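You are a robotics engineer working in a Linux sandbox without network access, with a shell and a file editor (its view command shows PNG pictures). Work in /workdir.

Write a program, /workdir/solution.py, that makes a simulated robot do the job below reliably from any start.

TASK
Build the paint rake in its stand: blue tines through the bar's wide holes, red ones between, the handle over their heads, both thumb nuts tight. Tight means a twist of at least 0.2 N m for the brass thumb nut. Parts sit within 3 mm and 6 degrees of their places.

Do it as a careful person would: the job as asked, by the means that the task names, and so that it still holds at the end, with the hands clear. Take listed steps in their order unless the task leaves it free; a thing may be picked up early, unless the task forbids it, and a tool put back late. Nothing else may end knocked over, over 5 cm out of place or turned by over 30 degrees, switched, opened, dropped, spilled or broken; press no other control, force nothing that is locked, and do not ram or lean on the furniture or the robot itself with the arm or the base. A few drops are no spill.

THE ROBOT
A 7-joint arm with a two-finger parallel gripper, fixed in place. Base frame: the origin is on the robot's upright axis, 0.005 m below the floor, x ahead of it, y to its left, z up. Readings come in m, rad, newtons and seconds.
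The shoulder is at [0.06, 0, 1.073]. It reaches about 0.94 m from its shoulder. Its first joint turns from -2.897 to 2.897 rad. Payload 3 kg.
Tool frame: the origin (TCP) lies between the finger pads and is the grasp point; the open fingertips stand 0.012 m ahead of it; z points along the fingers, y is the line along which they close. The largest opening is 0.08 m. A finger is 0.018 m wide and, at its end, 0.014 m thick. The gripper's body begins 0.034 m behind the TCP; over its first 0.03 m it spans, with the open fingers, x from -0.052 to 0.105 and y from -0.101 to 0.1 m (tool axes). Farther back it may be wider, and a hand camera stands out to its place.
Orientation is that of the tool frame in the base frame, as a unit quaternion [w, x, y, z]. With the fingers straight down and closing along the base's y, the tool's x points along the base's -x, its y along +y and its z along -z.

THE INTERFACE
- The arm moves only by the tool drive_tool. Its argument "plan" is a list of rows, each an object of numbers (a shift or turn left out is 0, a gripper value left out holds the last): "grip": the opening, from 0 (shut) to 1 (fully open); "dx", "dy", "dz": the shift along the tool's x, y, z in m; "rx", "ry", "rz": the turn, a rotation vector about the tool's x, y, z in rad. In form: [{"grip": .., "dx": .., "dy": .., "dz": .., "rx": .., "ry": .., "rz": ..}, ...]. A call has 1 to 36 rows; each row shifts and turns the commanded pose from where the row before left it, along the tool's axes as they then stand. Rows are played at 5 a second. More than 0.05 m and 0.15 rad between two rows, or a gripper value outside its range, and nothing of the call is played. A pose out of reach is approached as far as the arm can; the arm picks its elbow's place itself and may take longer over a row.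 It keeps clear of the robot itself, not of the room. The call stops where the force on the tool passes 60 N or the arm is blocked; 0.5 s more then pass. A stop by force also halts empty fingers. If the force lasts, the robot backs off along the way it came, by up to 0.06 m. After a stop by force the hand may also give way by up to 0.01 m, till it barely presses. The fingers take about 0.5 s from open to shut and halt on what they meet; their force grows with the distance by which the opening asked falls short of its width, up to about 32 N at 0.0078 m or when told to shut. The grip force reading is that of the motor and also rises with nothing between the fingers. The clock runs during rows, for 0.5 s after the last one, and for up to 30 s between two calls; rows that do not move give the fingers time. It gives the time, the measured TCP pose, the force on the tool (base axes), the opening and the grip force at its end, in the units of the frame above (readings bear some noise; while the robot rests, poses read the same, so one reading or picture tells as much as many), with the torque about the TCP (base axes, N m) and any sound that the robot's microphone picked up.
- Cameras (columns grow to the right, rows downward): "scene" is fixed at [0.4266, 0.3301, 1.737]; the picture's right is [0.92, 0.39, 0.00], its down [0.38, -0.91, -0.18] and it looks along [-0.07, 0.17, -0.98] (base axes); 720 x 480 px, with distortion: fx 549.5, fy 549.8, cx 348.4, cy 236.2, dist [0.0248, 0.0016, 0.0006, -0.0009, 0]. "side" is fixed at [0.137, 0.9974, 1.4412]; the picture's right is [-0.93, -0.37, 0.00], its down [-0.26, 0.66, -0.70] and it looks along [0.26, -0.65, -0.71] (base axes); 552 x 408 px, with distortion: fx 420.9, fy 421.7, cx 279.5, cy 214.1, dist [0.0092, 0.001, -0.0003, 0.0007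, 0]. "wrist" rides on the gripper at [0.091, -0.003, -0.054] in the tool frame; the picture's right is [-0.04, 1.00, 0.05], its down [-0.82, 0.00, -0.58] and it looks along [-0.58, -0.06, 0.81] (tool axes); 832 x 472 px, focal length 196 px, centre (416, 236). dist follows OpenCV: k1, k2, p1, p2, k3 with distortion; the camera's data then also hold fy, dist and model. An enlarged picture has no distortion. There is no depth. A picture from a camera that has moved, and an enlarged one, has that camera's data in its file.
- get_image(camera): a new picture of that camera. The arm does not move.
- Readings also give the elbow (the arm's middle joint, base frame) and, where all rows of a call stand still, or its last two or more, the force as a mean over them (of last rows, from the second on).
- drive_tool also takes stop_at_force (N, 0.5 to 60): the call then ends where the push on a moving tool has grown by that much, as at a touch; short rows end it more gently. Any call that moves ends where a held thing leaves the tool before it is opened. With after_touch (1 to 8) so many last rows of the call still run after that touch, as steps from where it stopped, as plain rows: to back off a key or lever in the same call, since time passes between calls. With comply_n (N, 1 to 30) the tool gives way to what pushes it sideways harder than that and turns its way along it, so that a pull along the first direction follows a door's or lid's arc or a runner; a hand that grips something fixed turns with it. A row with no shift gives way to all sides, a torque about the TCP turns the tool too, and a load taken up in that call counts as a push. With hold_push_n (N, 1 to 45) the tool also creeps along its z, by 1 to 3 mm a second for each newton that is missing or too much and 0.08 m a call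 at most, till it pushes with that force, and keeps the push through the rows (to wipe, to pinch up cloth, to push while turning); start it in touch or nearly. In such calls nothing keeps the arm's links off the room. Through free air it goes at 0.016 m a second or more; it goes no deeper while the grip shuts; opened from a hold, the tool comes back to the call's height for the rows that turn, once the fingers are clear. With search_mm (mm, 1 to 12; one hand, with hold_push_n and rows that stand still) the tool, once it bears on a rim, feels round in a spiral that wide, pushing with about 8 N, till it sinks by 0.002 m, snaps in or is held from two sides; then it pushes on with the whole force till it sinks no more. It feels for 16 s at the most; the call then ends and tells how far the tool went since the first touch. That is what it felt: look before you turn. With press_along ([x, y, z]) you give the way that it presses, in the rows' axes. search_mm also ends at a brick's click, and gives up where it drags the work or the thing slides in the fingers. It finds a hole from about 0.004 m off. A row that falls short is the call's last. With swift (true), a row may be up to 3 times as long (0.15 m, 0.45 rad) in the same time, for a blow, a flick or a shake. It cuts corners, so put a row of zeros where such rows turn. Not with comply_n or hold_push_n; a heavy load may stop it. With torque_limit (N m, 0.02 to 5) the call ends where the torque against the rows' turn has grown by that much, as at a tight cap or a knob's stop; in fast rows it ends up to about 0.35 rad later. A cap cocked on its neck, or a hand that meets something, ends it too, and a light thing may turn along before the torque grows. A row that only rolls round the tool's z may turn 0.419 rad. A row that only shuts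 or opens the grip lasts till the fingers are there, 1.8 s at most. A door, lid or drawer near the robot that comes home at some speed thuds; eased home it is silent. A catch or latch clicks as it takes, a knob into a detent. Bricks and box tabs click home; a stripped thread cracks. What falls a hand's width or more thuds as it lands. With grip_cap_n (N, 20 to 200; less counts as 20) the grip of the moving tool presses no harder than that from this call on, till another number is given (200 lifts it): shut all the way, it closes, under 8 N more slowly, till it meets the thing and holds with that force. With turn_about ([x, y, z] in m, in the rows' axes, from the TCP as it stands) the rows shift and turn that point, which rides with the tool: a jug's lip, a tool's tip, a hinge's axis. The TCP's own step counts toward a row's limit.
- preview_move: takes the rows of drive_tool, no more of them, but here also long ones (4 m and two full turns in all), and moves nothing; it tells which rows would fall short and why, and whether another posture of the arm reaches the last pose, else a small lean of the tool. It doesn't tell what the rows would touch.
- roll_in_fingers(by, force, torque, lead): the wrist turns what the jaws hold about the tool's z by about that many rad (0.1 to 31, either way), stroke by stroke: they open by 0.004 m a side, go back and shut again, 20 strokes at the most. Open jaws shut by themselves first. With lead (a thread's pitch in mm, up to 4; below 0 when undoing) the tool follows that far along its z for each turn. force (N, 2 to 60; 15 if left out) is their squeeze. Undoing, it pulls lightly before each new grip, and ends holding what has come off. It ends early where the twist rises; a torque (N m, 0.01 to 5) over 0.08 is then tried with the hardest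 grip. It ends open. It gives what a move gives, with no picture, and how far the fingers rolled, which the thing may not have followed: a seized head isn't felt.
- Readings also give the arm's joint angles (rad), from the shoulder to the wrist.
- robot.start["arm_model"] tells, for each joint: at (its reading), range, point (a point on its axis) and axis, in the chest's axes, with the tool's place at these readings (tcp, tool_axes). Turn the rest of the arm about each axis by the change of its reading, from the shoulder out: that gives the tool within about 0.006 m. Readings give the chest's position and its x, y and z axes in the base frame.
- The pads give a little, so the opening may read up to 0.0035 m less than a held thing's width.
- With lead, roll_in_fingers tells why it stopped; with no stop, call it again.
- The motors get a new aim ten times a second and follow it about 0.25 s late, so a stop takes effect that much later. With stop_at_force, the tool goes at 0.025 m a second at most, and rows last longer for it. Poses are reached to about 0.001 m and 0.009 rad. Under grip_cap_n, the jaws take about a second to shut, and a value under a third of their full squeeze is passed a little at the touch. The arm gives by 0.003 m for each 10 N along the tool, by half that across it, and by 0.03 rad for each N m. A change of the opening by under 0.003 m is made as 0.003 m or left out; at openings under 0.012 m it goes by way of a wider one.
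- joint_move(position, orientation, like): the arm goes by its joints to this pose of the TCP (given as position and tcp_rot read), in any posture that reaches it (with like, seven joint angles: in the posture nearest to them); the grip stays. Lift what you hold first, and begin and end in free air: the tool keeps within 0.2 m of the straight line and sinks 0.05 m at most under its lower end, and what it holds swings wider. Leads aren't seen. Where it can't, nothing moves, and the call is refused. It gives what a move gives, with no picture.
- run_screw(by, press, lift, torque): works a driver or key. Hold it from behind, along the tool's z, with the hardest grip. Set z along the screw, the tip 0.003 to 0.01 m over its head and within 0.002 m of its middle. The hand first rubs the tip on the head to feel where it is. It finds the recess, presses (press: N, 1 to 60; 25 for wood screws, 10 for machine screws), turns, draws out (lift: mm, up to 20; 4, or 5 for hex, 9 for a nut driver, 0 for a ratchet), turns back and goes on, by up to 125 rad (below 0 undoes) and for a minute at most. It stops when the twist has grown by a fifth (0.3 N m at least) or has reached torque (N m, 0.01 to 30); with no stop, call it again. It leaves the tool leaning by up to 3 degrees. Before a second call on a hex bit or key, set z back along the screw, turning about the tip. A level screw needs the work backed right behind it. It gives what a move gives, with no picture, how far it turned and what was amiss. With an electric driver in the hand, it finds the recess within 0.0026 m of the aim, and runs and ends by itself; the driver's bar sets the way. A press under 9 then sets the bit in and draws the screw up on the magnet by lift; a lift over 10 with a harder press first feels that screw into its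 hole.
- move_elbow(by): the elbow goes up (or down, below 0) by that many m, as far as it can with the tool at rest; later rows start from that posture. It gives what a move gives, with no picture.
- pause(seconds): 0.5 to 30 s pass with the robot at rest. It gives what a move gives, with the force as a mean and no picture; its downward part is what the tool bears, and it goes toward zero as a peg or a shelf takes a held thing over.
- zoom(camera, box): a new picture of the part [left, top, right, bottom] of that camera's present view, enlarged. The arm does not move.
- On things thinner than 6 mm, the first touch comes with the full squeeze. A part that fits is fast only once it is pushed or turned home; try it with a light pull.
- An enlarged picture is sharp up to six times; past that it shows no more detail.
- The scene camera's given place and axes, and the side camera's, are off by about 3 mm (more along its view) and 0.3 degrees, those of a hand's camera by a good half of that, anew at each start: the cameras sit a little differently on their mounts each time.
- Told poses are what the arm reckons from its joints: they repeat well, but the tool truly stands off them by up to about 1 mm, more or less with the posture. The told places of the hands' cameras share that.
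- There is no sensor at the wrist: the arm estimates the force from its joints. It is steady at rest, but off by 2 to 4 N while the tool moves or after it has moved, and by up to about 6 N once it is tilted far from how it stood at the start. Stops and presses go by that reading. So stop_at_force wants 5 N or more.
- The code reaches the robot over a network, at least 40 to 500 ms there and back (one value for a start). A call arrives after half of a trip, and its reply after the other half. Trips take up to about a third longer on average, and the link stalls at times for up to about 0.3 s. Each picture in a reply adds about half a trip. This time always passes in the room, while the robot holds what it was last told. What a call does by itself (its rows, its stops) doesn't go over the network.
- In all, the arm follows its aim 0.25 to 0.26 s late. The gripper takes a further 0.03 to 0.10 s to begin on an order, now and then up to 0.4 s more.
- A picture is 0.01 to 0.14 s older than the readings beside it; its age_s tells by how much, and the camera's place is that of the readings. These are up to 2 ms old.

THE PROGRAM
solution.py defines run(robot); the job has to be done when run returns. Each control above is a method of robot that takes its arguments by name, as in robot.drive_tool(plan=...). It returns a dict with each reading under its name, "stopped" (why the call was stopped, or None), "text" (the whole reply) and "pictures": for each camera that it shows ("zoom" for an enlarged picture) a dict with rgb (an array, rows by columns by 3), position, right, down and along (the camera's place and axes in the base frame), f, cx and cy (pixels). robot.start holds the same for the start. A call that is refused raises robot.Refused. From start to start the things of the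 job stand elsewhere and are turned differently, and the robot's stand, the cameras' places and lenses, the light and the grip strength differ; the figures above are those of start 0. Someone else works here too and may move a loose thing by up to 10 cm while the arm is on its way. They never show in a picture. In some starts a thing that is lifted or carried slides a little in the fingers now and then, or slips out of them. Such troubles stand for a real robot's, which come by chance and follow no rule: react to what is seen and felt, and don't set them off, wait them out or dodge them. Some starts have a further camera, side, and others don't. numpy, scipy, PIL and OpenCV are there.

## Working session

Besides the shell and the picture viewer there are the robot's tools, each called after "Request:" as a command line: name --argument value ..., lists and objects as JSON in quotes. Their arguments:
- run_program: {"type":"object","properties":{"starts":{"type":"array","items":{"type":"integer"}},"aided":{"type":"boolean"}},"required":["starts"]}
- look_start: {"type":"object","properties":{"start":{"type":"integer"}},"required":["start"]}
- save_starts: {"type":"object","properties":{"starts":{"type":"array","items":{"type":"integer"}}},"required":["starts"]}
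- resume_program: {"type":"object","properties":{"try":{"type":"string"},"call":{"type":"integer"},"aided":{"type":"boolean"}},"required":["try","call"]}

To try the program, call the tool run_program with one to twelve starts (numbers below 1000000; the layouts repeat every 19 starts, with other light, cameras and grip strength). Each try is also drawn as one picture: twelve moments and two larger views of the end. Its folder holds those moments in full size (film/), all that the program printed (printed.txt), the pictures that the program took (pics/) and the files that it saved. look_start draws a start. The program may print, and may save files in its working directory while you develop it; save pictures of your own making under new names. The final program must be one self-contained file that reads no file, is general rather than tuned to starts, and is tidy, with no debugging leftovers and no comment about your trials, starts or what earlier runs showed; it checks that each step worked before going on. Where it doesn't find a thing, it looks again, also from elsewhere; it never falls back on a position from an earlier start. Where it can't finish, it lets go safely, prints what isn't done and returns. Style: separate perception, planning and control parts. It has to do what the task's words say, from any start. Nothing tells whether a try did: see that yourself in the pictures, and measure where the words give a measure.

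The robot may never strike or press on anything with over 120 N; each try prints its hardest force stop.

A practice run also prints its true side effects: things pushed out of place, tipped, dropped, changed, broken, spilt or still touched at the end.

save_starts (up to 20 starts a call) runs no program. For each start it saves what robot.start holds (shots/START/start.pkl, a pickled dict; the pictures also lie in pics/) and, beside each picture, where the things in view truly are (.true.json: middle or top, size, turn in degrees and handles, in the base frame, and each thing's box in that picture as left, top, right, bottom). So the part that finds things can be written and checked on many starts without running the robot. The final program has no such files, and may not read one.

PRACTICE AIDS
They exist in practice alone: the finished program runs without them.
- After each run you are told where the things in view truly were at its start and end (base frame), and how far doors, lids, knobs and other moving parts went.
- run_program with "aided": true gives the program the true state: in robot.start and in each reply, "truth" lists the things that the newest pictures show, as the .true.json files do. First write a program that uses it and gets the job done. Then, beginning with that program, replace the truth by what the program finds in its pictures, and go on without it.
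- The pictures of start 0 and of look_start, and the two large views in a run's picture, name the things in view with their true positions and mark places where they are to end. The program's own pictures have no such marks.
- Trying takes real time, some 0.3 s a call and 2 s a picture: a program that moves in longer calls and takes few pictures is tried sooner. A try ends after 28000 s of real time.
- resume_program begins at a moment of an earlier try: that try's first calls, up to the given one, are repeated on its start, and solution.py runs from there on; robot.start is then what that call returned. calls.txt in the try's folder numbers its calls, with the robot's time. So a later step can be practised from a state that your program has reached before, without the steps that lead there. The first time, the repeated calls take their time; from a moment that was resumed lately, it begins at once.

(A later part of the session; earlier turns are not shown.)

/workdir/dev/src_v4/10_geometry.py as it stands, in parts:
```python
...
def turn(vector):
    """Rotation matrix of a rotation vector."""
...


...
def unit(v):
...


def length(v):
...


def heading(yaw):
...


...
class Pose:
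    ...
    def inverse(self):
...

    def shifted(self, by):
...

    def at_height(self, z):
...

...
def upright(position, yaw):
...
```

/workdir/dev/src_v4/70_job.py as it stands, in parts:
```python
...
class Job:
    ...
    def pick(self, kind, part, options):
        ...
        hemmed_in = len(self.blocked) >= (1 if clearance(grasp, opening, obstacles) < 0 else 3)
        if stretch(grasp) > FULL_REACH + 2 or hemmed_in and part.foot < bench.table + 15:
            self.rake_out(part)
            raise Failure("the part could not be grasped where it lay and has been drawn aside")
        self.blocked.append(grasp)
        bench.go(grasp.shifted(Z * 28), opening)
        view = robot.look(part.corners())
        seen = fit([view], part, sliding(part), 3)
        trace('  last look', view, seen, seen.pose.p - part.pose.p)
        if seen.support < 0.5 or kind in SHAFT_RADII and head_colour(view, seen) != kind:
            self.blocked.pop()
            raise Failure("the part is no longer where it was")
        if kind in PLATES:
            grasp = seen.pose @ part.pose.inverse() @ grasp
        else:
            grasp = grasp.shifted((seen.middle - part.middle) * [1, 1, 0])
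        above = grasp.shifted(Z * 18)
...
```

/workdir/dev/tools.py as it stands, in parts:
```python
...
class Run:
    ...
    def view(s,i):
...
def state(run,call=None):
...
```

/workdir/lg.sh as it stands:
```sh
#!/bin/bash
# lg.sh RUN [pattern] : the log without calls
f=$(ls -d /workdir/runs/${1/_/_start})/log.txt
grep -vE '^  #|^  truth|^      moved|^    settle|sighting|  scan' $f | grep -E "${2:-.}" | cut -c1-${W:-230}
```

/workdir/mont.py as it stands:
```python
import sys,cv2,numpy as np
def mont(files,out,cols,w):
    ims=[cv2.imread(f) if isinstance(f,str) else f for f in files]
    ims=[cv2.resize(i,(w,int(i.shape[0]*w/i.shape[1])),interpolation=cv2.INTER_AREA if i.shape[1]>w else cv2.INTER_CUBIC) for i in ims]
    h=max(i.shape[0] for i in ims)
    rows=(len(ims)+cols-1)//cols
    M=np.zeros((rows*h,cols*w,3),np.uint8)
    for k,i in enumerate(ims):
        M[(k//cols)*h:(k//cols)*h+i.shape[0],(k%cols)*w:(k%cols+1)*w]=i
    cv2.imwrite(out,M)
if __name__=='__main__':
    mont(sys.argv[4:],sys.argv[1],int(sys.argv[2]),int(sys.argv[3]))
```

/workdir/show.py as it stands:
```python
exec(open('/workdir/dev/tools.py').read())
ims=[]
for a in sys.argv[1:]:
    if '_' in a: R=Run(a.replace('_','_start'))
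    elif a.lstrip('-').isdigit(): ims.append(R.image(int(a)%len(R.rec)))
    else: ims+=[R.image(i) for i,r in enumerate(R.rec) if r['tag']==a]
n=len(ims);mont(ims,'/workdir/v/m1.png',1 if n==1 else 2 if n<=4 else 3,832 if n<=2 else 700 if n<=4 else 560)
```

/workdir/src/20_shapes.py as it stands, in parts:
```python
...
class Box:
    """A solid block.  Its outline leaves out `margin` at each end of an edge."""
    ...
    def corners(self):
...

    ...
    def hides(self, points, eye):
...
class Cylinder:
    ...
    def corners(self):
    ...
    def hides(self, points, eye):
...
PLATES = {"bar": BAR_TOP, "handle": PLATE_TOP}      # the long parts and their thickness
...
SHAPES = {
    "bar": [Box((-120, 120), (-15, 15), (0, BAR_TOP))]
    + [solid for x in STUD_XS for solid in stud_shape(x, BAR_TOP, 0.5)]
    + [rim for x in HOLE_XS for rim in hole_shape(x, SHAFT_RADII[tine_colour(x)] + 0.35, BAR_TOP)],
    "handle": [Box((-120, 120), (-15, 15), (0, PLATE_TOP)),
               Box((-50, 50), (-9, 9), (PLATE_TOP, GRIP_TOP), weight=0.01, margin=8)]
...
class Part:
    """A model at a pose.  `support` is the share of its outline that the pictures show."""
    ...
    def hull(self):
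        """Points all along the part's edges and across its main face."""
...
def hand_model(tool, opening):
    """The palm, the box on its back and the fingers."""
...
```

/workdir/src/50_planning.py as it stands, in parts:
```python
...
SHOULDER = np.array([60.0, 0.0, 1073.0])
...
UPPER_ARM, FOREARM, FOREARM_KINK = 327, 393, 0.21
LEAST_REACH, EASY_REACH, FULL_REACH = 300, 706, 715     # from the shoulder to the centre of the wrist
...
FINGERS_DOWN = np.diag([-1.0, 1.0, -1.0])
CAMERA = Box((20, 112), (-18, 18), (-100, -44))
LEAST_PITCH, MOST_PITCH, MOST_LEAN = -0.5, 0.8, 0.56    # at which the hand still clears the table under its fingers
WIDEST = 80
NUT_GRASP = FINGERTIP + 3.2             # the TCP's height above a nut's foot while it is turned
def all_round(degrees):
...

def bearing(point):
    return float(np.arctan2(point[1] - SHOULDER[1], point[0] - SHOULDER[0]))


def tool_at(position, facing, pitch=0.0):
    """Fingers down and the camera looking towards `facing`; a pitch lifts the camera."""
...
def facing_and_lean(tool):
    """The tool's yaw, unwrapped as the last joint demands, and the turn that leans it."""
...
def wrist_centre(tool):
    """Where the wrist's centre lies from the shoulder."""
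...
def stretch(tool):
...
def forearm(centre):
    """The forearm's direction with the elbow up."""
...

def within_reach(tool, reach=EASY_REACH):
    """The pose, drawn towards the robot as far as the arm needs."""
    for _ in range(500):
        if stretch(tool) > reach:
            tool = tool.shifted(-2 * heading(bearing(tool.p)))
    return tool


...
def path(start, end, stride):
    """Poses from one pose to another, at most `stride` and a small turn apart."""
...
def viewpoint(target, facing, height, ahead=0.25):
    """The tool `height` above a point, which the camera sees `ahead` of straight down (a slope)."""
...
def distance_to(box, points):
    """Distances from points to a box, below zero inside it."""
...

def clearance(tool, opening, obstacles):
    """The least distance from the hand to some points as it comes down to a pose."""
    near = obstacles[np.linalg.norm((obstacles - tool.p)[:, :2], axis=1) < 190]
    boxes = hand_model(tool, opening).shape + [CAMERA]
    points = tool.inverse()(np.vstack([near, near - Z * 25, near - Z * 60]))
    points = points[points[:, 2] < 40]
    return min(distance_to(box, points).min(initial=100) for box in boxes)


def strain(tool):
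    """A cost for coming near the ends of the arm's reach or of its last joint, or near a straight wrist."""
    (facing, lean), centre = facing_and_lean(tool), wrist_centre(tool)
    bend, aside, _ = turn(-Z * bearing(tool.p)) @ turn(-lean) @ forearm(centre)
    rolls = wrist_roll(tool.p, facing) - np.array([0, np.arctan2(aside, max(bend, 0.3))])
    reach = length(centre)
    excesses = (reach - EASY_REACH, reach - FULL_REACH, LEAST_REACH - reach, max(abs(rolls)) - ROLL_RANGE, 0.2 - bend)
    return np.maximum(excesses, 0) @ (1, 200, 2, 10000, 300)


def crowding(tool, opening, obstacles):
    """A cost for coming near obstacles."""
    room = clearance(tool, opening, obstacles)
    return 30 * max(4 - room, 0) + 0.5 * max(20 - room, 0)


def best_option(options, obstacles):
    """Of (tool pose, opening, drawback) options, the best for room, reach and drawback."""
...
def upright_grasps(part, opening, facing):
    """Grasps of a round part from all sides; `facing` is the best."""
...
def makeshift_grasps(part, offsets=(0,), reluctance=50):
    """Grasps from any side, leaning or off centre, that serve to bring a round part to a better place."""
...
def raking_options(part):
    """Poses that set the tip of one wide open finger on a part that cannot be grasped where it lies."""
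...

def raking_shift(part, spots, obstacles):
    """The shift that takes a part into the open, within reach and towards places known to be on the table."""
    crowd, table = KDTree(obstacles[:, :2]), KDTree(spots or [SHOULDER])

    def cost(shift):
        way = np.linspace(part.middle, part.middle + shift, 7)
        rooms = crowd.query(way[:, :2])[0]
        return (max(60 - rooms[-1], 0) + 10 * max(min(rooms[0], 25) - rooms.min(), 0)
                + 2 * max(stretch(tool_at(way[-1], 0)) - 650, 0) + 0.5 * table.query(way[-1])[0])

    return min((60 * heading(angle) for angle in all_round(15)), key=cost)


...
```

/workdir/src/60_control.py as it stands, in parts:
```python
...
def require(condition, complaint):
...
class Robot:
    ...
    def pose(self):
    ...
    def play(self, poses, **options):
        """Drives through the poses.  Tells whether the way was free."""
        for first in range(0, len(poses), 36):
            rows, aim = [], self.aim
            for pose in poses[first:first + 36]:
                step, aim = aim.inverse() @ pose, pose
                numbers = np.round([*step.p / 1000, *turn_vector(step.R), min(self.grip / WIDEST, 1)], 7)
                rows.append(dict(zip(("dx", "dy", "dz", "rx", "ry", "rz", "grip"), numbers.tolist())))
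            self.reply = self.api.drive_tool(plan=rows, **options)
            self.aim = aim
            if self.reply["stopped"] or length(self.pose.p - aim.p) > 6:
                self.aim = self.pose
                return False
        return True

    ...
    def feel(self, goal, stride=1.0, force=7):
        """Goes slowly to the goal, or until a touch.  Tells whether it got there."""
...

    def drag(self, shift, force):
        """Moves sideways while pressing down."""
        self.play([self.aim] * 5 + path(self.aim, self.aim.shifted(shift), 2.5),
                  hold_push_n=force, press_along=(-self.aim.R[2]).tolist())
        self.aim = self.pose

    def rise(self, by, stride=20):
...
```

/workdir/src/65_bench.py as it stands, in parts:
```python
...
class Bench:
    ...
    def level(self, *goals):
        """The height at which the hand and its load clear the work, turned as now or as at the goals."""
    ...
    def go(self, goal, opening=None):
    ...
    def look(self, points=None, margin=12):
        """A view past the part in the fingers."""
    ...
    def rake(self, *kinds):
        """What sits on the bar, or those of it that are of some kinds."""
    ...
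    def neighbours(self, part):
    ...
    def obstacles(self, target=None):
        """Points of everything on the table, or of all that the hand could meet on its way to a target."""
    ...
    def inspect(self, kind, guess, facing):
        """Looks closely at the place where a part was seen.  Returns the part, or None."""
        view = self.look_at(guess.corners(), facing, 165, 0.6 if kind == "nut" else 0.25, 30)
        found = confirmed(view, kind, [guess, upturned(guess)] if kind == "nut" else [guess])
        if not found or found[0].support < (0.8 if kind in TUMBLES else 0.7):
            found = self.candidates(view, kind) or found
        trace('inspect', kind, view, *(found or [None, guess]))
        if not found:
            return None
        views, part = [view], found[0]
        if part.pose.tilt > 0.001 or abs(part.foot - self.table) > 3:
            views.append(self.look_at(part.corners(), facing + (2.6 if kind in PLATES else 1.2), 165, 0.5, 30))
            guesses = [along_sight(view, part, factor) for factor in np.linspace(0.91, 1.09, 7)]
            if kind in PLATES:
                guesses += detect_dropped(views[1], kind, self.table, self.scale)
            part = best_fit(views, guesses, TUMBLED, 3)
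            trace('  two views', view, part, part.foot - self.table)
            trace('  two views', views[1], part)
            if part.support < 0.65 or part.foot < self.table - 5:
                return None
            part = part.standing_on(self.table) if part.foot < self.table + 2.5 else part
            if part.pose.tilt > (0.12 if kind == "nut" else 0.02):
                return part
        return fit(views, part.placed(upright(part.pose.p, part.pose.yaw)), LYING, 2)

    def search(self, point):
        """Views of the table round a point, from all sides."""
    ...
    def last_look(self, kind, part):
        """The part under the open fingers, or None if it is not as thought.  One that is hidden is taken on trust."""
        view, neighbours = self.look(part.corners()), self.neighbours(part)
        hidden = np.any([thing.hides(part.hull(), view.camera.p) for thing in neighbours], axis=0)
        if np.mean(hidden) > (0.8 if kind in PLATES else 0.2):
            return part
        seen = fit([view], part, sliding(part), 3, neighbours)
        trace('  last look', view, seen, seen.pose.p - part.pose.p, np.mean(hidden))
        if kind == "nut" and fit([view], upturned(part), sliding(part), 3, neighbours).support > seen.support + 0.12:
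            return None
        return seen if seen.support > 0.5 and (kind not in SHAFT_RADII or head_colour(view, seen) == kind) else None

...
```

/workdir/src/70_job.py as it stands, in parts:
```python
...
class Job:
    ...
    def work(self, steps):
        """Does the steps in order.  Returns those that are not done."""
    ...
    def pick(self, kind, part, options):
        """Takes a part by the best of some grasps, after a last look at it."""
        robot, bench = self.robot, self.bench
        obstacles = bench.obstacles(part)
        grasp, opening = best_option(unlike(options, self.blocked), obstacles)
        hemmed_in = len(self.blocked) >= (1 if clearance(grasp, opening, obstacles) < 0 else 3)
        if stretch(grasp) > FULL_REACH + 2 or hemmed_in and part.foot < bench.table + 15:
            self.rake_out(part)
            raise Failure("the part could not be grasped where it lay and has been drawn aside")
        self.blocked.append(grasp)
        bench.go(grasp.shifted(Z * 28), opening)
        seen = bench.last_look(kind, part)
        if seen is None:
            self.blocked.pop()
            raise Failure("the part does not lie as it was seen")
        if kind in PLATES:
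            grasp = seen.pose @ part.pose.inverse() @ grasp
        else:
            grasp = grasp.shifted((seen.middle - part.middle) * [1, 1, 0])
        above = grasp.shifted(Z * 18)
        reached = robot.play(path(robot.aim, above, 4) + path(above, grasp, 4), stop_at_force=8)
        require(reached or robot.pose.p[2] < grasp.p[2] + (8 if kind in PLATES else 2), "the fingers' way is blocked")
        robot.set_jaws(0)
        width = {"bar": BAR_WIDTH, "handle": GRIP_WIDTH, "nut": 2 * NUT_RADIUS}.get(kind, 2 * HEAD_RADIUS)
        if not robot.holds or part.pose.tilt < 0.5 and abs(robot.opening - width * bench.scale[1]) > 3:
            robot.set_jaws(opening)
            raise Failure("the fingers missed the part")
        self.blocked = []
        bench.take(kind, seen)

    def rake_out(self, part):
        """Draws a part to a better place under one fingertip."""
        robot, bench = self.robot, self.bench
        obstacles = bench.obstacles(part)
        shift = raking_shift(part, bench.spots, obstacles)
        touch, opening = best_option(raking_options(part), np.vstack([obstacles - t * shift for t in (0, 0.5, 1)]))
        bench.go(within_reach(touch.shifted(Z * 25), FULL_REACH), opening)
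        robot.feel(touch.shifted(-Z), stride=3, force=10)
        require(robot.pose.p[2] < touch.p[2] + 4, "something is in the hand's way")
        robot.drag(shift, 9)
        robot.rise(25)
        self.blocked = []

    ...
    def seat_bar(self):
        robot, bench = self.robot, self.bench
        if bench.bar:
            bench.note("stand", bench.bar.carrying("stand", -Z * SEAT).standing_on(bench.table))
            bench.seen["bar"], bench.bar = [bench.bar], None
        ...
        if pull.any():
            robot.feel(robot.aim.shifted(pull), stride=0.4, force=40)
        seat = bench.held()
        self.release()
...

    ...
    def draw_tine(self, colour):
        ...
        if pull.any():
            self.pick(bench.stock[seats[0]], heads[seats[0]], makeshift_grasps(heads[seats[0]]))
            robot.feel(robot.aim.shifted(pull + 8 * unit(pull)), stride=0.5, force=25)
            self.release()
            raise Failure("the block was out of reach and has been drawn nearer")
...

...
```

```bash
cd /workdir && python3 show.py 031_103 75 76 78 79 99 135; W=220 ./lg.sh 031_103 | sed -n '/AGAIN the second nut at call 327/,$p' | grep -E 'TROUBLE|AGAIN|last look|option|<nut \[5[5-8][0-9.]* +4[3-5]' | cut -c1-170 | head -50
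```

```text
AGAIN the second nut at call 327 real 471 cpu 60
  candidates nut [pic 102 rec 143] <nut [579.96 452.39 878.19] yaw 0.00 tilt 0.0 sup 0.66>
inspect nut [pic 103 rec 145] None <nut [579.96 452.39 878.19] yaw 0.00 tilt 0.0 sup 0.66>
  candidates nut [pic 104 rec 146] <nut [459.02 343.16 906.91] yaw 136.52 tilt 91.7 sup 0.73> <nut [582.05 453.93 878.19] yaw 45.93 tilt 0.0 sup 0.61> <nut [849.11 336.68
inspect nut [pic 106 rec 150] <nut [581.05 453.32 894.84] yaw -134.07 tilt 180.0 sup 0.66>
  two views [pic 106 rec 151] <nut [581.06 453.21 894.66] yaw -125.59 tilt 179.7 sup 0.73> -0.24
  two views [pic 107 rec 152] <nut [581.06 453.21 894.66] yaw -125.59 tilt 179.7 sup 0.73>
      option <[581.07 453.17 894.01] [ -34.94 -130.4   -14.77]> 42.02 stretch 670.23 room 9.65 cost 5.18
  last look [pic 108 rec 153] <nut [580.67 453.32 895.02] yaw -125.59 tilt 179.7 sup 0.93> [-0.39  0.11  0.12] 0.00
      option <[558.31 216.27 894.98] [-111.23  111.23   28.4 ]> 39.30 stretch 424.45 room 77.04 cost 38.38
TROUBLE the second nut a move was cut short (stopped in row 5: the held thing left the tool; the commanded pose is now the measured one)
AGAIN the second nut at call 357 real 534 cpu 79
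  candidates nut [pic 113 rec 161] <nut [570.11 445.56 900.15] yaw 120.14 tilt 90.1 sup 0.62>
inspect nut [pic 114 rec 163] None <nut [570.11 445.56 900.15] yaw 120.14 tilt 90.1 sup 0.62>
  candidates nut [pic 115 rec 164] <nut [467.17 351.65 919.48] yaw 140.05 tilt 92.3 sup 0.75> <nut [561.2  435.37 906.7 ] yaw -142.38 tilt 93.3 sup 0.47>
  candidates nut [pic 119 rec 171] <nut [648.12 449.74 966.97] yaw 53.87 tilt 102.3 sup 0.71> <nut [576.26 443.09 906.56] yaw -138.11 tilt 87.8 sup 0.62>
  candidates nut [pic 121 rec 174] <nut [569.81 449.98 904.45] yaw -138.80 tilt 89.4 sup 0.56>
  candidates nut [pic 125 rec 180] <nut [ 460.29  727.77 1001.52] yaw 60.49 tilt 105.1 sup 0.81> <nut [557.81 442.28 893.21] yaw 161.14 tilt 97.9 sup 0.70> <nut [459.47 8
inspect nut [pic 128 rec 186] None <nut [557.81 442.28 893.21] yaw 161.14 tilt 97.9 sup 0.70>
  candidates nut [pic 131 rec 191] <nut [795.5  312.43 937.89] yaw 93.68 tilt 91.3 sup 0.68> <nut [576.6  441.94 890.81] yaw -7.99 tilt 94.1 sup 0.59> <nut [983.27 156.46
  candidates nut [pic 142 rec 210] <nut [557.73 442.46 898.98] yaw 144.56 tilt 100.4 sup 0.84> <nut [505.05 416.87 878.19] yaw 51.12 tilt 0.0 sup 0.57>
  candidates nut [pic 151 rec 225] <nut [580.86 452.07 893.23] yaw 19.79 tilt 108.7 sup 0.59>
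inspect nut [pic 152 rec 227] None <nut [580.86 452.07 893.23] yaw 19.79 tilt 108.7 sup 0.59>
TROUBLE the second nut the nut was not found
AGAIN the second nut at call 465 real 711 cpu 140
  candidates nut [pic 166 rec 249] <nut [560.77 433.08 918.12] yaw 29.43 tilt 87.5 sup 0.75> <nut [498.2  409.59 893.  ] yaw -0.24 tilt 73.6 sup 0.45>
inspect nut [pic 167 rec 251] None <nut [560.77 433.08 918.12] yaw 29.43 tilt 87.5 sup 0.75>
  candidates nut [pic 169 rec 254] <nut [798.7  312.47 935.69] yaw 92.00 tilt 91.2 sup 0.62> <nut [577.59 437.8  910.73] yaw 33.21 tilt 107.4 sup 0.61>
  candidates nut [pic 174 rec 263] <nut [583.19 432.62 997.81] yaw 41.22 tilt 90.6 sup 0.85> <nut [596.23 481.91 947.03] yaw 117.05 tilt 75.8 sup 0.50>
inspect nut [pic 175 rec 265] None <nut [583.19 432.62 997.81] yaw 41.22 tilt 90.6 sup 0.85>
  candidates nut [pic 179 rec 271] <nut [453.68 666.38 948.49] yaw -162.25 tilt 90.1 sup 0.85> <nut [560.3  433.56 917.93] yaw 31.05 tilt 87.3 sup 0.76> <nut [505.07 416.
  candidates nut [pic 188 rec 287] <nut [557.71 442.53 898.97] yaw 144.27 tilt 100.4 sup 0.85> <nut [499.49 413.49 892.98] yaw 173.77 tilt 100.2 sup 0.46>
inspect nut [pic 189 rec 289] None <nut [557.71 442.53 898.97] yaw 144.27 tilt 100.4 sup 0.85>
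      option <[512.08 676.71 964.46] [176.86  -9.27  26.73]> 42.74 stretch 704.26 room 19.30 cost 74.47
  last look [pic 193 rec 295] <nut [503.99 681.42 967.54] yaw 141.45 tilt 107.7 sup 0.27> [-0.73 -1.02  0.17] 0.00
TROUBLE the second nut the part does not lie as it was seen
AGAIN the second nut at call 536 real 810 cpu 174
  candidates nut [pic 198 rec 303] <nut [552.45 439.69 902.4 ] yaw 44.84 tilt 84.1 sup 0.57> <nut [429.63 635.55 979.81] yaw 49.95 tilt 89.2 sup 0.46>
inspect nut [pic 199 rec 305] None <nut [552.45 439.69 902.4 ] yaw 44.84 tilt 84.1 sup 0.57>
  candidates nut [pic 201 rec 308] <nut [611.28 513.19 937.12] yaw -125.39 tilt 108.3 sup 0.70> <nut [561.25 442.5  888.9 ] yaw -70.40 tilt 82.1 sup 0.45>
inspect nut [pic 204 rec 314] None <nut [561.25 442.5  888.9 ] yaw -70.40 tilt 82.1 sup 0.45>
  candidates nut [pic 210 rec 324] <nut [569.12 449.16 894.29] yaw -140.51 tilt 87.1 sup 0.67> <nut [543.21 334.17 911.79] yaw 16.48 tilt 101.9 sup 0.60> <nut [458.69 689
  candidates nut [pic 226 rec 353] <nut [969.7  173.44 956.86] yaw 56.18 tilt 117.7 sup 0.81> <nut [837.23 315.41 898.43] yaw 92.62 tilt 91.2 sup 0.77> <nut [575.82 438.9
  candidates nut [pic 231 rec 362] <nut [556.31 442.56 891.08] yaw 159.19 tilt 100.2 sup 0.85>
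  candidates nut [pic 236 rec 369] <nut [564.33 451.69 890.81] yaw 128.30 tilt 93.4 sup 0.45>
inspect nut [pic 236 rec 370] <nut [564.33 451.69 890.81] yaw 128.30 tilt 93.4 sup 0.45>
  two views [pic 236 rec 371] <nut [565.29 450.84 893.67] yaw 129.20 tilt 93.3 sup 0.50> 0.61
  two views [pic 237 rec 372] <nut [565.29 450.84 893.67] yaw 129.20 tilt 93.3 sup 0.50>
  candidates nut [pic 246 rec 388] <nut [569.   451.2  891.79] yaw 42.92 tilt 91.9 sup 0.82> <nut [498.34 409.59 893.61] yaw 0.23 tilt 72.9 sup 0.46>
  candidates nut [pic 248 rec 391] <nut [578.05 441.31 892.17] yaw -11.40 tilt 97.1 sup 0.57>
```

View /workdir/v/m1.png

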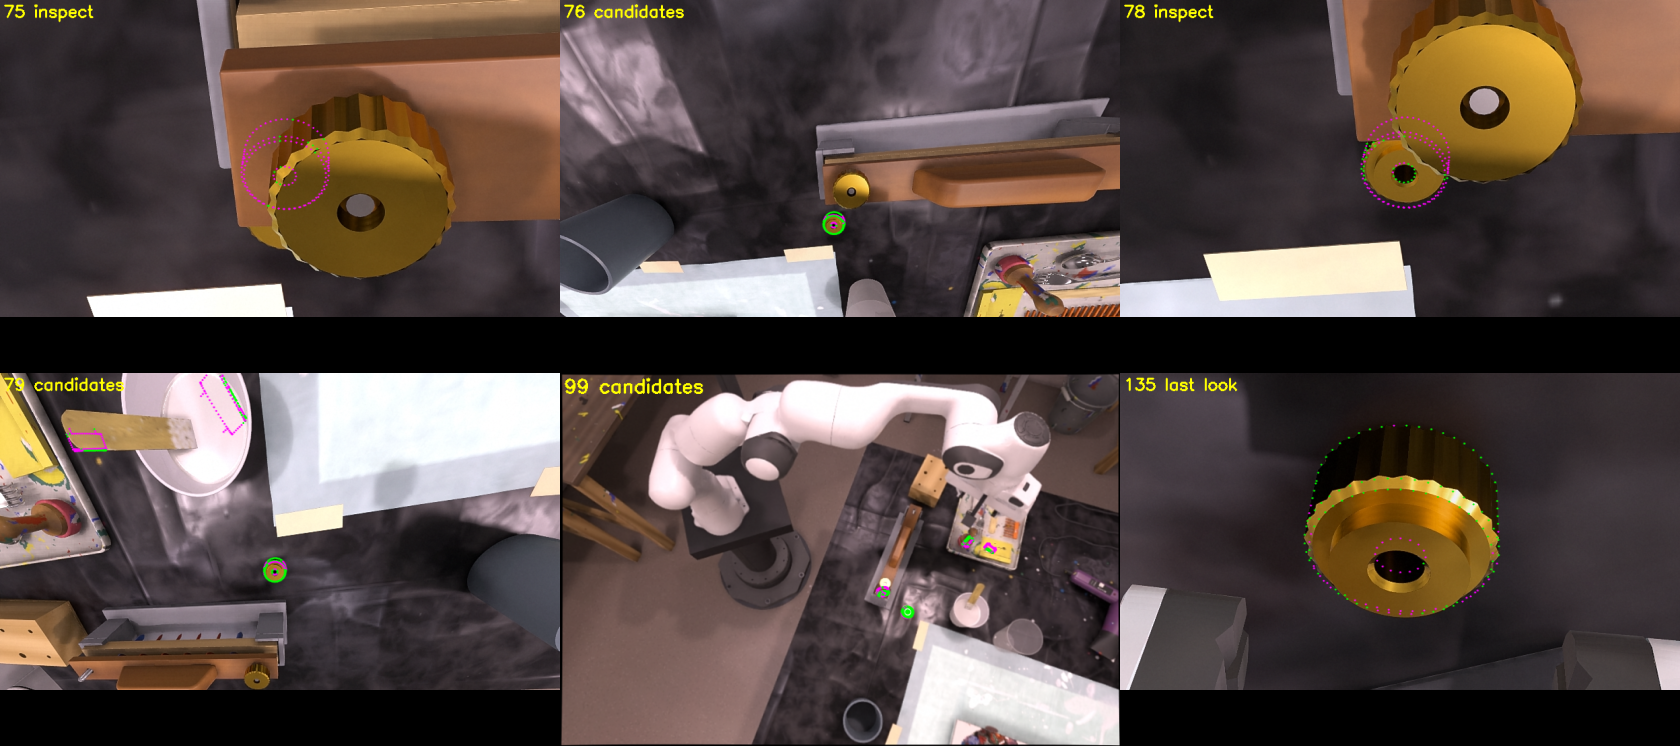

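```bash
cd /workdir && grep -B4 -A4 "stop_at_force': 40" runs/0*/log.txt | grep -E '#' | cut -c6-170 | head -40; python3 - <<'E'
import re,glob
for f in sorted(glob.glob('/workdir/runs/0[23]*/log.txt')):
    L=[l for l in open(f) if not l.startswith(('  #','  truth','      moved'))]
    o=[]
    for i,l in enumerate(L[:-2]):
        if l.startswith('  two views') and '<nut' in l and 'option' in L[i+1]:
            m=re.search(r'tilt (\S+) sup (\S+)>',l); n=re.search(r'sup (\S+)>',L[i+2])
            if float(m[1])>5:o.append((m[1],m[2],n and n[1]))
    if o: print(f[14:-8],o)
E
```

```text
014_start15/log.txt-  #42 drive 11 {'stop_at_force': 7} t 58.30 [658.5 512.4 784.8] F [-1.7, 1.6, 4.8] Mz 0.02 open 30.30 31.00 q [ 0.12  0.87 -2.15]
014_start15/log.txt:  #44 drive 36 {'stop_at_force': 40} t 66.30 [651.5 504.8 784.6] F [8.0, 6.8, 2.4] Mz -0.40 open 30.30 31.40 q [ 0.13  1.01 -2.13]
014_start15/log.txt:  #45 drive 20 {'stop_at_force': 40} t 70.90 [646.5 500.1 784.6] F [7.9, 5.7, 2.1] Mz -0.43 open 30.30 30.70 q [ 0.13  1.07 -2.13]
014_start15/log.txt-  #46 drive 1  t 72.30 [646.5 500.3 785.1] F [-1.1, -1.1, 1.5] Mz 0.04 open 42.50 0.10 q [ 0.13  1.07 -2.13]
014_start15/log.txt-  #47 drive 3  t 73.50 [643.6 498.  846.8] F [-1.2, -0.4, 1.4] Mz 0.04 open 42.50 0.10 q [ 0.14  1.13 -2.14]
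015_start15/log.txt-  #40 drive 11 {'stop_at_force': 7} t 54.30 [658.8 512.  785.3] F [-1.6, -1.5, 1.6] Mz 0.15 open 30.30 31.00 q [ 0.12  0.88 -2.16] STOP stopped i
015_start15/log.txt:  #42 drive 36 {'stop_at_force': 40} t 62.20 [652.3 504.6 787.3] F [9.1, 6.3, 0.8] Mz -0.33 open 30.30 30.60 q [ 0.12  1.02 -2.14]
015_start15/log.txt:  #43 drive 19 {'stop_at_force': 40} t 66.60 [647.  500.  787.7] F [9.3, 6.5, 0.9] Mz -0.42 open 30.30 31.00 q [ 0.12  1.09 -2.13]
015_start15/log.txt-  #44 drive 1  t 68.00 [646.9 500.1 788. ] F [-0.8, -0.6, 0.4] Mz 0.11 open 42.50 0.10 q [ 0.12  1.09 -2.13]
015_start15/log.txt-  #45 drive 3  t 69.20 [644.5 499.1 848.6] F [-1.4, -1.4, 0.8] Mz 0.10 open 42.50 0.10 q [ 0.13  1.14 -2.14]
021_start34/log.txt-  #46 drive 12 {'stop_at_force': 7} t 72.90 [658.6 512.5 783. ] F [-0.9, -2.3, 0.3] Mz 0.05 open 30.30 46.40 q [ 0.17  0.86 -0.18  1.07 -2.13] ST
021_start34/log.txt:  #48 drive 36 {'stop_at_force': 40} t 81.00 [652.5 505.5 786.2] F [11.2, 6.8, -0.5] Mz -0.46 open 30.30 45.90 q [ 0.17  1.   -0.18  1.   -2.1 ]
021_start34/log.txt-  #49 drive 1  t 82.50 [652.6 505.5 786.7] F [-0.3, -1.6, 0.1] Mz 0.03 open 42.20 0.10 q [ 0.17  1.   -0.18  1.   -2.1 ]
021_start34/log.txt-  #50 drive 3  t 83.80 [648.6 503.8 846.3] F [0.2, -0.8, -0.2] Mz 0.11 open 42.20 0.00 q [ 0.18  1.06 -0.18  1.08 -2.11]
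030_start53/log.txt-  #45 drive 11 {'stop_at_force': 7} t 80.20 [659.3 512.4 783.2] F [-1.4, -1.3, 1.2] Mz -0.05 open 30.20 43.90 q [ 0.7   0.83 -0.76  1.17 -1.97] S
030_start53/log.txt:  #47 drive 36 {'stop_at_force': 40} t 88.90 [650.1 504.  783.8] F [3.0, 3.6, -1.8] Mz -0.38 open 30.20 43.90 q [ 0.71  0.98 -0.77  1.11 -1.91]
030_start53/log.txt:  #48 drive 19 {'stop_at_force': 40} t 93.70 [645.4 500.2 784. ] F [3.8, 3.5, -2.2] Mz -0.47 open 30.20 44.30 q [ 0.71  1.04 -0.77  1.09 -1.9 ]
030_start53/log.txt-  #49 drive 1  t 95.20 [645.5 500.2 784.4] F [-0.3, 0.1, -0.7] Mz -0.11 open 42.20 0.10 q [ 0.71  1.04 -0.77  1.09 -1.9 ]
030_start53/log.txt-  #50 drive 3  t 96.70 [643.7 499.  849.6] F [-0.9, -0.2, 0.4] Mz -0.15 open 42.20 0.10 q [ 0.74  1.1  -0.73  1.15 -1.9 ]
031_start110/log.txt-  #49 drive 11 {'stop_at_force': 7} t 84.50 [658.1 513.3 784.4] F [0.1, -0.1, 0.6] Mz 0.08 open 30.30 41.60 q [ 0.16  0.86 -0.17  1.07 -2.13] ST
031_start110/log.txt:  #51 drive 36 {'stop_at_force': 40} t 93.10 [654.2 507.7 787.8] F [16.0, 12.5, -0.7] Mz -0.53 open 30.30 41.10 q [ 0.16  0.98 -0.17  1.01 -2.11
031_start110/log.txt-  #52 drive 1  t 94.90 [654.3 507.8 788.4] F [0.1, 0.5, 0.7] Mz -0.09 open 42.20 0.10 q [ 0.16  0.98 -0.17  1.01 -2.11]
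031_start110/log.txt-  #53 drive 3  t 96.40 [648.9 505.4 846.4] F [-0.2, -0.4, 0.7] Mz -0.22 open 42.20 0.10 q [ 0.18  1.05 -0.17  1.08 -2.12]
031_start110/log.txt-  #54 drive 6  t 98.50 [649.  505.3 846.1] F [-0.2, -0.4, 0.5] Mz -0.22 open 42.20 0.00 q [ 0.18  1.05 -0.17  1.08 -2.12]
031_start110/log.txt-  #71 drive 11 {'stop_at_force': 7} t 135.40 [597.5 523.7 784. ] F [0.4, -0.4, 0.5] Mz 0.03 open 30.30 40.90 q [ 0.16  1.23 -0.17  0.9  -2.03] S
031_start110/log.txt:  #73 drive 36 {'stop_at_force': 40} t 144.00 [592.6 518.7 787. ] F [15.8, 14.4, -2.0] Mz -0.11 open 30.30 41.00 q [ 0.16  1.31 -0.18  0.85 -2.0
031_start110/log.txt-  #74 drive 1  t 145.90 [592.8 518.6 787.3] F [1.1, 0.1, 0.2] Mz 0.15 open 42.20 0.00 q [ 0.16  1.31 -0.18  0.85 -2.02]
031_start110/log.txt-  #75 drive 3  t 147.30 [587.9 515.3 846.9] F [0.3, 0.0, 0.1] Mz -0.04 open 42.20 0.00 q [ 0.18  1.36 -0.17  0.93 -2.02]
031_start110/log.txt-  #76 drive 6  t 149.40 [588.  515.2 846.6] F [0.2, 0.0, 0.2] Mz -0.04 open 42.20 0.10 q [ 0.18  1.36 -0.17  0.93 -2.02]
031_start110/log.txt-  #96 drive 11 {'stop_at_force': 7} t 191.60 [595.4 519.6 784. ] F [0.4, 0.0, 1.8] Mz 0.16 open 30.30 41.20 q [ 0.13  1.27 -0.15  0.88 -2.04] ST
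031_start110/log.txt:  #98 drive 30 {'stop_at_force': 40} t 199.10 [592.1 516.1 786.3] F [14.6, 13.5, -2.3] Mz 0.10 open 30.30 41.00 q [ 0.13  1.33 -0.15  0.84 -2.04
031_start110/log.txt-  #99 drive 1  t 200.80 [592.2 516.1 786.6] F [1.8, 0.0, -0.5] Mz 0.13 open 42.20 0.00 q [ 0.13  1.32 -0.15  0.84 -2.04]
031_start110/log.txt-  #100 drive 3  t 202.20 [588.1 512.  847.9] F [0.5, 0.2, 0.8] Mz 0.00 open 42.20 0.00 q [ 0.15  1.37 -0.14  0.93 -2.04]
031_start110/log.txt-  #101 drive 6  t 204.30 [588.  512.1 847.6] F [0.3, 0.3, 0.9] Mz 0.02 open 42.20 0.00 q [ 0.15  1.37 -0.14  0.93 -2.04]
031_start103 [('179.7', '0.73', '0.93'), ('107.7', '0.74', '0.27')]
```

```bash
cd /workdir && cp -r src dev/src_v5 && python3 - <<'E'
import sys; sys.path.insert(0,'dev'); from ed import *
sub('60','''            if self.reply["stopped"] or length(self.pose.p - aim.p) > 6:
''','''            if self.reply["stopped"] or length(self.pose.p - aim.p) > 5 + 0.4 * length(self.reply["wrist_force"]):
''')
sub('60','''    def drag(self, shift, force):
''','''    def pull(self, shift, force):
        """Draws what the fingers hold along the table, farther by what the arm gives, and eases off."""
        self.feel(self.aim.shifted(shift + 8 * unit(shift)), stride=0.5, force=force)
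        self.play(path(self.aim, Pose(self.aim.R, self.pose.p).at_height(self.aim.p[2]), 2))

    def drag(self, shift, force):
''')
sub('70','''            robot.feel(robot.aim.shifted(pull), stride=0.4, force=40)
''','''            robot.pull(pull, 40)
''')
sub('70','''            robot.feel(robot.aim.shifted(pull + 8 * unit(pull)), stride=0.5, force=25)
''','''            robot.pull(pull, 25)
''')
sub('50','''CAMERA = Box((20, 112), (-18, 18), (-100, -44))
''','''CAMERA = Box((20, 112), (-18, 18), (-100, -44))
SLEEVE = Box((-FOREARM, 60), (-70, 145), (-65, 65))      # the room that the forearm takes, from the wrist's centre
''')
sub('50','''def within_reach(''','''def sleeve_pose(tool):
    """The frame of the forearm: x along it and y along the wrist's hinge."""
    centre = wrist_centre(tool)
    along = forearm(centre)
    hinge = unit(np.cross(along, tool.R[:, 2]))
    return Pose(np.column_stack([along, hinge, np.cross(along, hinge)]), SHOULDER + centre)


def within_reach(''')
fun('50','clearance','''def clearance(tool, opening, obstacles):
    """The least distance from the hand and the forearm to some points as they come down to a pose."""
    near = obstacles[np.linalg.norm((obstacles - tool.p)[:, :2], axis=1) < 190]
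    points = tool.inverse()(np.vstack([near, near - Z * 25, near - Z * 60]))
    rooms = [distance_to(box, points[points[:, 2] < 40]) for box in hand_model(tool, opening).shape + [CAMERA]]
    return np.concatenate(rooms + [distance_to(SLEEVE, sleeve_pose(tool).inverse()(obstacles))]).min(initial=100)
''')
fun('65','look_at','''    def vantage(self, points, facing, height, ahead):
        """The pose from which the camera sees some points, at a height that clears the work."""
        target = np.append(points[:, :2].mean(0), points[:, 2].min())
        return viewpoint(target, facing, max(height, self.level(tool_at(target, facing)) - target[2]), ahead)

    def look_at(self, points, facing, height, ahead=0.25, margin=12):
        """Takes the camera above some points and returns a view of them."""
        self.go(self.vantage(points, facing, height, ahead), None if self.load else WIDEST)
        return self.look(points, margin)

    def hidden_share(self, part, eye):
        return np.mean(np.any([thing.hides(part.hull(), eye) for thing in self.neighbours(part)], axis=0))

    def look_closely(self, part, facings, ahead):
        """A close view of a part, from the first of some facings at which other things don't hide it."""
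        def drawback(index):
            eye = (self.vantage(part.corners(), facings[index], 165, ahead) @ self.robot.mount).p
            return 0.03 * index + np.mean([self.hidden_share(part, eye + 15 * heading(yaw)) for yaw in all_round(90)])

        return self.look_at(part.corners(), facings[min(range(len(facings)), key=drawback)], 165, ahead, 30)
''')
sub('65','''        view = self.look_at(guess.corners(), facing, 165, 0.6 if kind == "nut" else 0.25, 30)
''','''        view = self.look_closely(guess, either_side(facing, 0, 0.7, 1.4, 2.1, 2.8), 0.6 if kind == "nut" else 0.25)
''')
sub('65','''            views.append(self.look_at(part.corners(), facing + (2.6 if kind in PLATES else 1.2), 165, 0.5, 30))
''','''            turns = (2.6,) if kind in PLATES else (1.2, 1.8, 2.4)
            views.append(self.look_closely(part, either_side(facing_and_lean(self.robot.aim)[0], *turns), 0.5))
''')
sub('65','''        hidden = np.any([thing.hides(part.hull(), view.camera.p) for thing in neighbours], axis=0)
        if np.mean(hidden) > (0.8 if kind in PLATES else 0.2):
''','''        if self.hidden_share(part, view.camera.p) > (0.8 if kind in PLATES else 0.2):
''')
sub('65','seen.pose.p - part.pose.p, np.mean(hidden))','seen.pose.p - part.pose.p)')
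sub('50','''def bearing(point):''','''def either_side(angle, *offsets):
    return [angle + side * offset for offset, side in product(offsets, (1, -1))]


def bearing(point):''')
E
cat > /tmp/t.py <<'E'
exec(open('/workdir/dev/tools.py').read())
def trace(*a): print(*[x if not isinstance(x,Pose) else (x.p,x.R[:,2]) for x in a])
B=state('031_109',266)
nut=Part(SHAPES['nut'],upright((956.1,107.9,913.26),0),B.scale)
ob=B.obstacles(nut)
for p,rv in (((956.03,107.9,929.3),(166.95,-8.75,60.94)),((947.77,89.25,929.26),(158.28,-33.64,57.78))):
  for dz in (0,16,32,36,50):
    t=Pose(turn(np.radians(rv)),np.array(p)+Z*dz);print(dz,round(clearance(t,40,ob),1),sleeve_pose(t).p,end=' | ')
  print()
t0=time.time()
g,o=best_option(upright_grasps(nut,40,0)+makeshift_grasps(nut,(0,-10,10,-20,20)),ob);print(time.time()-t0)
E
python3 /tmp/t.py
```

```text
0 -47.0 [ 757.15   99.86 1034.06] | 16 -42.3 [ 757.08  100.32 1049.96] | 32 -37.9 [ 757.01  100.76 1065.86] | 36 -36.8 [ 756.99  100.87 1069.84] | 50 -33.2 [ 756.94  101.25 1083.76] | 
0 -47.6 [ 756.18  110.7  1045.13] | 16 -49.3 [ 756.04  111.49 1060.75] | 32 -42.4 [ 755.91  112.27 1076.39] | 36 -42.0 [ 755.88  112.46 1080.3 ] | 50 -35.3 [ 755.78  113.13 1093.99] | 
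      option (array([958.19,  88.01, 929.25]), array([ 0.56,  0.06, -0.83])) 79.5568759000292 stretch 713.341803472856 room -16.291256683390486 cost 703.2251323162658
0.7201697826385498
```

```bash
cd /workdir && cat > /tmp/fk.py <<'E'
exec(open('/workdir/dev/tools.py').read())
from scipy.optimize import least_squares
M=pickle.load(open('/workdir/shots/0/start.pkl','rb'))['arm_model']
at=np.array(M['at']);pt=np.array(M['point'])*1000+Z*1073;ax=np.array(M['axis'])
def fk(q):
    T=Pose();Ts=[]
    for i in range(7):
        R=turn(ax[i]*(q[i]-at[i]));T=T@Pose(R,pt[i]-R@pt[i]);Ts.append(T)
    tool=T@Pose(np.array(M['tool_axes']).T,np.array(M['tcp'])*1000+Z*1073)
    l5=Ts[4]@Pose(np.column_stack([ax[4],ax[5],np.cross(ax[4],ax[5])]),pt[4])
    return tool,l5
def solve(p,q):
    r=least_squares(lambda x:fk([*x,*q])[0].p-p,[bearing(p),0.8]);return [*r.x,*q],r.cost
E
cat > /tmp/t.py <<'E'
exec(open('/tmp/fk.py').read())
B=state('031_109',266)
nut=B.rake('nut')[0];h=B.rake('handle')[0]
pts=np.vstack([nut.at([(0,0,14)]),h.at([(-120,15,8),(-120,-15,8),(-50,0,40)])])
for name,p,q in (('181',[889.6,117.6,929.1],[-0.2,1.,0.15,0.87,0.09]),('273',[956.7,107.2,960.9],[0.07,0.86,-0.4,0.51,-2.65]),('275',[960.9,101.,945.1],[0.06,0.82,-0.4,0.49,-2.65]),('288',[949.1,84.2,965.3],[-0.11,0.85,-0.46,0.64,-2.26])):
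    q,c=solve(np.array(p),q);t,l=fk(q);s=sleeve_pose(t)
    print(name,round(c,1),l.p,l.R[:,0],l.R[:,1],'| model',s.p,s.R[:,0],s.R[:,1]);print('   ',*l.inverse()(pts))
E
python3 /tmp/t.py; ls runs/031_start109/film/
```

```text
181 0.1 [ 744.88  109.41 1101.51] [ 0.92  0.07 -0.39] [-0.09  1.   -0.03] | model [ 745.53  104.16 1101.72] [ 0.91  0.14 -0.4 ] [-0.17  0.98 -0.05]
    [ 28.85 112.8  -56.04] [ 27.67  88.87 -75.45] [ 54.9   98.06 -63.47] [  5.76 161.73 -41.07]
273 0.0 [ 760.33   85.94 1068.24] [ 0.91  0.14 -0.39] [-0.26  0.92 -0.3 ] | model [ 757.37   99.78 1064.55] [ 0.91  0.13 -0.4 ] [-0.26  0.92 -0.3 ]
    [ 11.58 138.58  15.22] [  8.68 122.28 -10.79] [ 36.56 125.57   2.67] [ -8.22 181.31  45.77]
275 0.0 [ 763.27   80.64 1050.16] [ 0.91  0.12 -0.39] [-0.26  0.92 -0.31] | model [ 760.42   94.23 1046.45] [ 0.91  0.12 -0.41] [-0.26  0.91 -0.31]
    [  1.2  138.67  32.58] [ -1.29 122.44   6.48] [ 26.42 125.9   20.25] [-19.27 181.14  63.06]
288 0.2 [ 759.81   94.63 1085.28] [ 0.93  0.09 -0.36] [-0.27  0.82 -0.5 ] | model [ 756.7   107.86 1078.22] [ 0.91  0.14 -0.38] [-0.34  0.77 -0.54]
    [  9.79 133.91  25.96] [  7.5  123.32  -2.91] [ 35.31 125.29  10.95] [-12.02 168.04  64.83]
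00_0s.png
01_21s.png
02_55s.png
03_92s.png
04_114s.png
05_148s.png
06_184s.png
07_228s.png
08_286s.png
09_406s.png
10_510s.png
11_614s.png
```

```bash
cd /workdir && python3 - <<'E'
import sys; sys.path.insert(0,'dev'); from ed import *
sub('50','(-70, 145), (-65, 65))      #','(-70, 140), (-65, 65))     #')
fun('50','sleeve_pose','''def forearm_clearance(tool, obstacles):
    centre = wrist_centre(tool)
    along = forearm(centre)
    hinge = unit(np.cross(along, tool.R[:, 2]))
    frame = Pose(np.column_stack([along, hinge, np.cross(along, hinge)]), SHOULDER + centre)
    return distance_to(SLEEVE, frame.inverse()(obstacles)).min(initial=100)
''')
s=open('src/50_planning.py').read()
i=s.index('def forearm_clearance');j=s.index('def within_reach');blk=s[i:j];s=s[:i]+s[j:]
s=s.replace('def strain(',blk+'def strain(');open('src/50_planning.py','w').write(s)
fun('50','clearance','''def clearance(tool, opening, obstacles):
    """The least distance from the hand to some points as it comes down to a pose."""
    near = obstacles[np.linalg.norm((obstacles - tool.p)[:, :2], axis=1) < 190]
    boxes = hand_model(tool, opening).shape + [CAMERA]
    points = tool.inverse()(np.vstack([near, near - Z * 25, near - Z * 60]))
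    points = points[points[:, 2] < 40]
    return min(distance_to(box, points).min(initial=100) for box in boxes)
''')
fun('50','crowding','''def crowding(tool, opening, obstacles):
    """A cost for coming near obstacles, above all with the forearm, which feels no touch."""
    hand, arm = clearance(tool, opening, obstacles), forearm_clearance(tool, obstacles)
    return np.maximum((4 - hand, 20 - hand, -arm, 15 - arm), 0) @ (30, 0.5, 100, 1)
''')
fun('50','raking_shift','''def raking_plan(part, spots, obstacles):
    """A pose that touches a part, and a shift that takes it into the open, within reach and towards known places."""
    crowd, table, options = KDTree(obstacles[:, :2]), KDTree(spots or [SHOULDER]), raking_options(part)

    def drawback(shift):
        way = np.linspace(part.middle, part.middle + shift, 7)
        rooms = crowd.query(way[:, :2])[0]
        return (max(60 - rooms[-1], 0) + 10 * max(min(rooms[0], 25) - rooms.min(), 0)
                + 2 * max(stretch(tool_at(way[-1], 0)) - 650, 0) + 0.5 * table.query(way[-1])[0])

    def plan(shift):
        passed = np.vstack([obstacles - share * shift for share in (0, 0.5, 1)])
        touch, _ = best_option(options, passed)
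        return drawback(shift) + strain(touch) + crowding(touch, WIDEST, passed), touch, shift

    shifts = sorted((60 * heading(angle) for angle in all_round(20)), key=drawback)[:6]
    return min(map(plan, shifts), key=lambda candidate: candidate[0])[1:]
''')
fun('70','rake_out','''    def rake_out(self, part):
        """Draws a part to a better place under one fingertip."""
        robot, bench = self.robot, self.bench
        touch, shift = raking_plan(part, bench.spots, bench.obstacles(part))
        require(forearm_clearance(touch, bench.obstacles(part)) > -10, "the forearm has no room to reach the part")
        bench.go(within_reach(touch.shifted(Z * 25), FULL_REACH), WIDEST)
        robot.feel(touch.shifted(-Z), stride=3, force=10)
        require(robot.pose.p[2] < touch.p[2] + 4, "something is in the hand's way")
        robot.drag(shift, 9)
        robot.rise(25)
        self.blocked = []
''')
sub('70','''        if stretch(grasp) > FULL_REACH + 2 or hemmed_in and part.foot < bench.table + 15:
''','''        too_far = stretch(grasp) > FULL_REACH + 2 or forearm_clearance(grasp, obstacles) < -3
        if too_far or hemmed_in and part.foot < bench.table + 15:
''')
E
cat > /tmp/t.py <<'E'
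exec(open('/workdir/dev/tools.py').read())
B=state('031_109',266)
for xy in ((956.1,107.9),(940,150),(930,200),(900,250),(870,300),(980,100),(840,330)):
    nut=Part(SHAPES['nut'],upright((*xy,913.26),0),B.scale)
    ob=B.obstacles(nut)
    t0=time.time()
    g,o=best_option(upright_grasps(nut,40,0)+makeshift_grasps(nut,(0,-10,10,-20,20)),ob)
    print(xy,'grasp',g.R[:,2],round(stretch(g)),round(forearm_clearance(g,ob)),round(clearance(g,o,ob)),end=' ')
    t,s=raking_plan(nut,B.spots,ob)
    print('rake',t.p,t.R[:,2],s,round(stretch(t)),round(forearm_clearance(t,ob)),round(forearm_clearance(t.shifted(s),ob)),round(clearance(t,80,ob)),round(time.time()-t0,1))
E
python3 /tmp/t.py
```

```text
(956.1, 107.9) grasp [ 0.56  0.06 -0.83] 713 -11 100 rake [956.75  63.9  944.91] [ 0.56 -0.   -0.83] [-56.38 -20.52   0.  ] 710 4 13 100 2.7
(940, 150) grasp [ 0.46  0.15 -0.88] 716 -24 60 rake [921.42 109.77 943.98] [ 0.8  -0.26 -0.54] [-45.96 -38.57   0.  ] 658 5 25 32 4.7
(930, 200) grasp [ 0.29  0.26 -0.92] 730 0 42 rake [934.03 155.87 943.98] [ 0.82  0.17 -0.54] [-30.   -51.96   0.  ] 672 -11 17 17 7.7
(900, 250) grasp [ 0.23  0.32 -0.92] 717 -3 22 rake [866.53 278.79 944.48] [ 0.23  0.32 -0.92] [-10.42 -59.09   0.  ] 706 0 6 12 16.5
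(870, 300) grasp [ 0.12  0.37 -0.92] 714 -8 2 rake [826.   303.62 944.48] [ 0.    0.39 -0.92] [-56.38 -20.52   0.  ] 712 16 16 -13 27.3
(980, 100) grasp [ 0.72 -0.   -0.7 ] 717 -14 100 rake [957.32  61.93 943.98] [ 0.77 -0.34 -0.54] [-60.   0.   0.] 691 17 27 100 1.5
(840, 330) grasp [ 0.03  0.29 -0.96] 715 -5 -9 rake [797.04 319.84 944.48] [-0.12  0.37 -0.92] [-56.38 -20.52   0.  ] 714 19 20 -22 39.4
```

```bash
cd /workdir && cat > /tmp/t.py <<'E'
exec(open('/workdir/dev/tools.py').read())
for f in sorted(glob.glob('/workdir/runs/0[23]*/log.txt')):
    run=f.split('/')[-2];B=None;o=[]
    for l in open(f):
        m=re.match(r'(STEP|AGAIN) (.*) at call (\d+)',l)
        if m:
            try: B=state(run,int(m[3]));step=m[2];ob=B.obstacles()
            except Exception as e: B=None
        m=re.match(r'\s+option <\[(.*?)\] \[(.*?)\]>',l)
        if m and B is not None and len(ob):
            t=Pose(turn(np.radians(np.fromstring(m[2],sep=' '))),np.fromstring(m[1],sep=' '))
            c=forearm_clearance(t,ob)
            if c<45:o.append((step,round(c)))
    if o: print(run,o)
E
python3 /tmp/t.py
```

```text
020_start13 [('tine 5 (red)', -10), ('tine 5 (red)', -11), ('tine 5 (red)', -3), ('tine 5 (red)', -5), ('tine 5 (red)', -6), ('tine 5 (red)', -5), ('tine 5 (red)', 11)]
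020_start14 [('the first nut', -18), ('the second nut', -3)]
020_start16 [('the first nut', 14), ('the second nut', 29)]
020_start17 [('the second nut', 14)]
020_start18 [('the first nut', 21)]
020_start19 [('the first nut', 22), ('the second nut', 39)]
020_start20 [('the first nut', 17)]
021_start13 [('the second nut', 30)]
021_start17 [('the second nut', 15)]
021_start19 [('the first nut', 22), ('the second nut', 40)]
021_start34 [('the first nut', 0), ('the first nut', 42), ('the second nut', 25)]
025_start33 [('the first nut', -19), ('the first nut', -3)]
028_start37 [('tine 1 (blue)', 40)]
028_start44 [('tine 3 (red)', 24)]
030_start45 [('the first nut', 21)]
030_start46 [('the first nut', -7), ('the second nut', 34)]
030_start47 [('the first nut', 38), ('the second nut', 32)]
030_start48 [('the first nut', 28), ('the second nut', 4)]
030_start50 [('the first nut', 12), ('the second nut', -2)]
030_start51 [('the second nut', 30)]
030_start52 [('the first nut', -3), ('the second nut', -18)]
030_start53 [('the first nut', 33), ('the second nut', -3)]
030_start54 [('the first nut', 11), ('the second nut', 12)]
030_start55 [('the first nut', 15)]
030_start56 [('the first nut', 20)]
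031_start100 [('the first nut', 25), ('the second nut', 13)]
031_start101 [('the first nut', 6)]
031_start102 [('the second nut', 21)]
031_start103 [('the first nut', 41), ('the second nut', -8), ('the second nut', -9), ('the second nut', 11)]
031_start104 [('the first nut', 37), ('the second nut', 31)]
031_start105 [('the first nut', 4), ('the second nut', 26)]
031_start107 [('the first nut', -4), ('the second nut', -3)]
031_start108 [('the second nut', 30)]
031_start109 [('the first nut', -18), ('the first nut', -3), ('the second nut', -42), ('the second nut', -43)]
031_start110 [('the first nut', -4), ('the second nut', 15)]
031_start111 [('the first nut', 11), ('the second nut', 11)]
```

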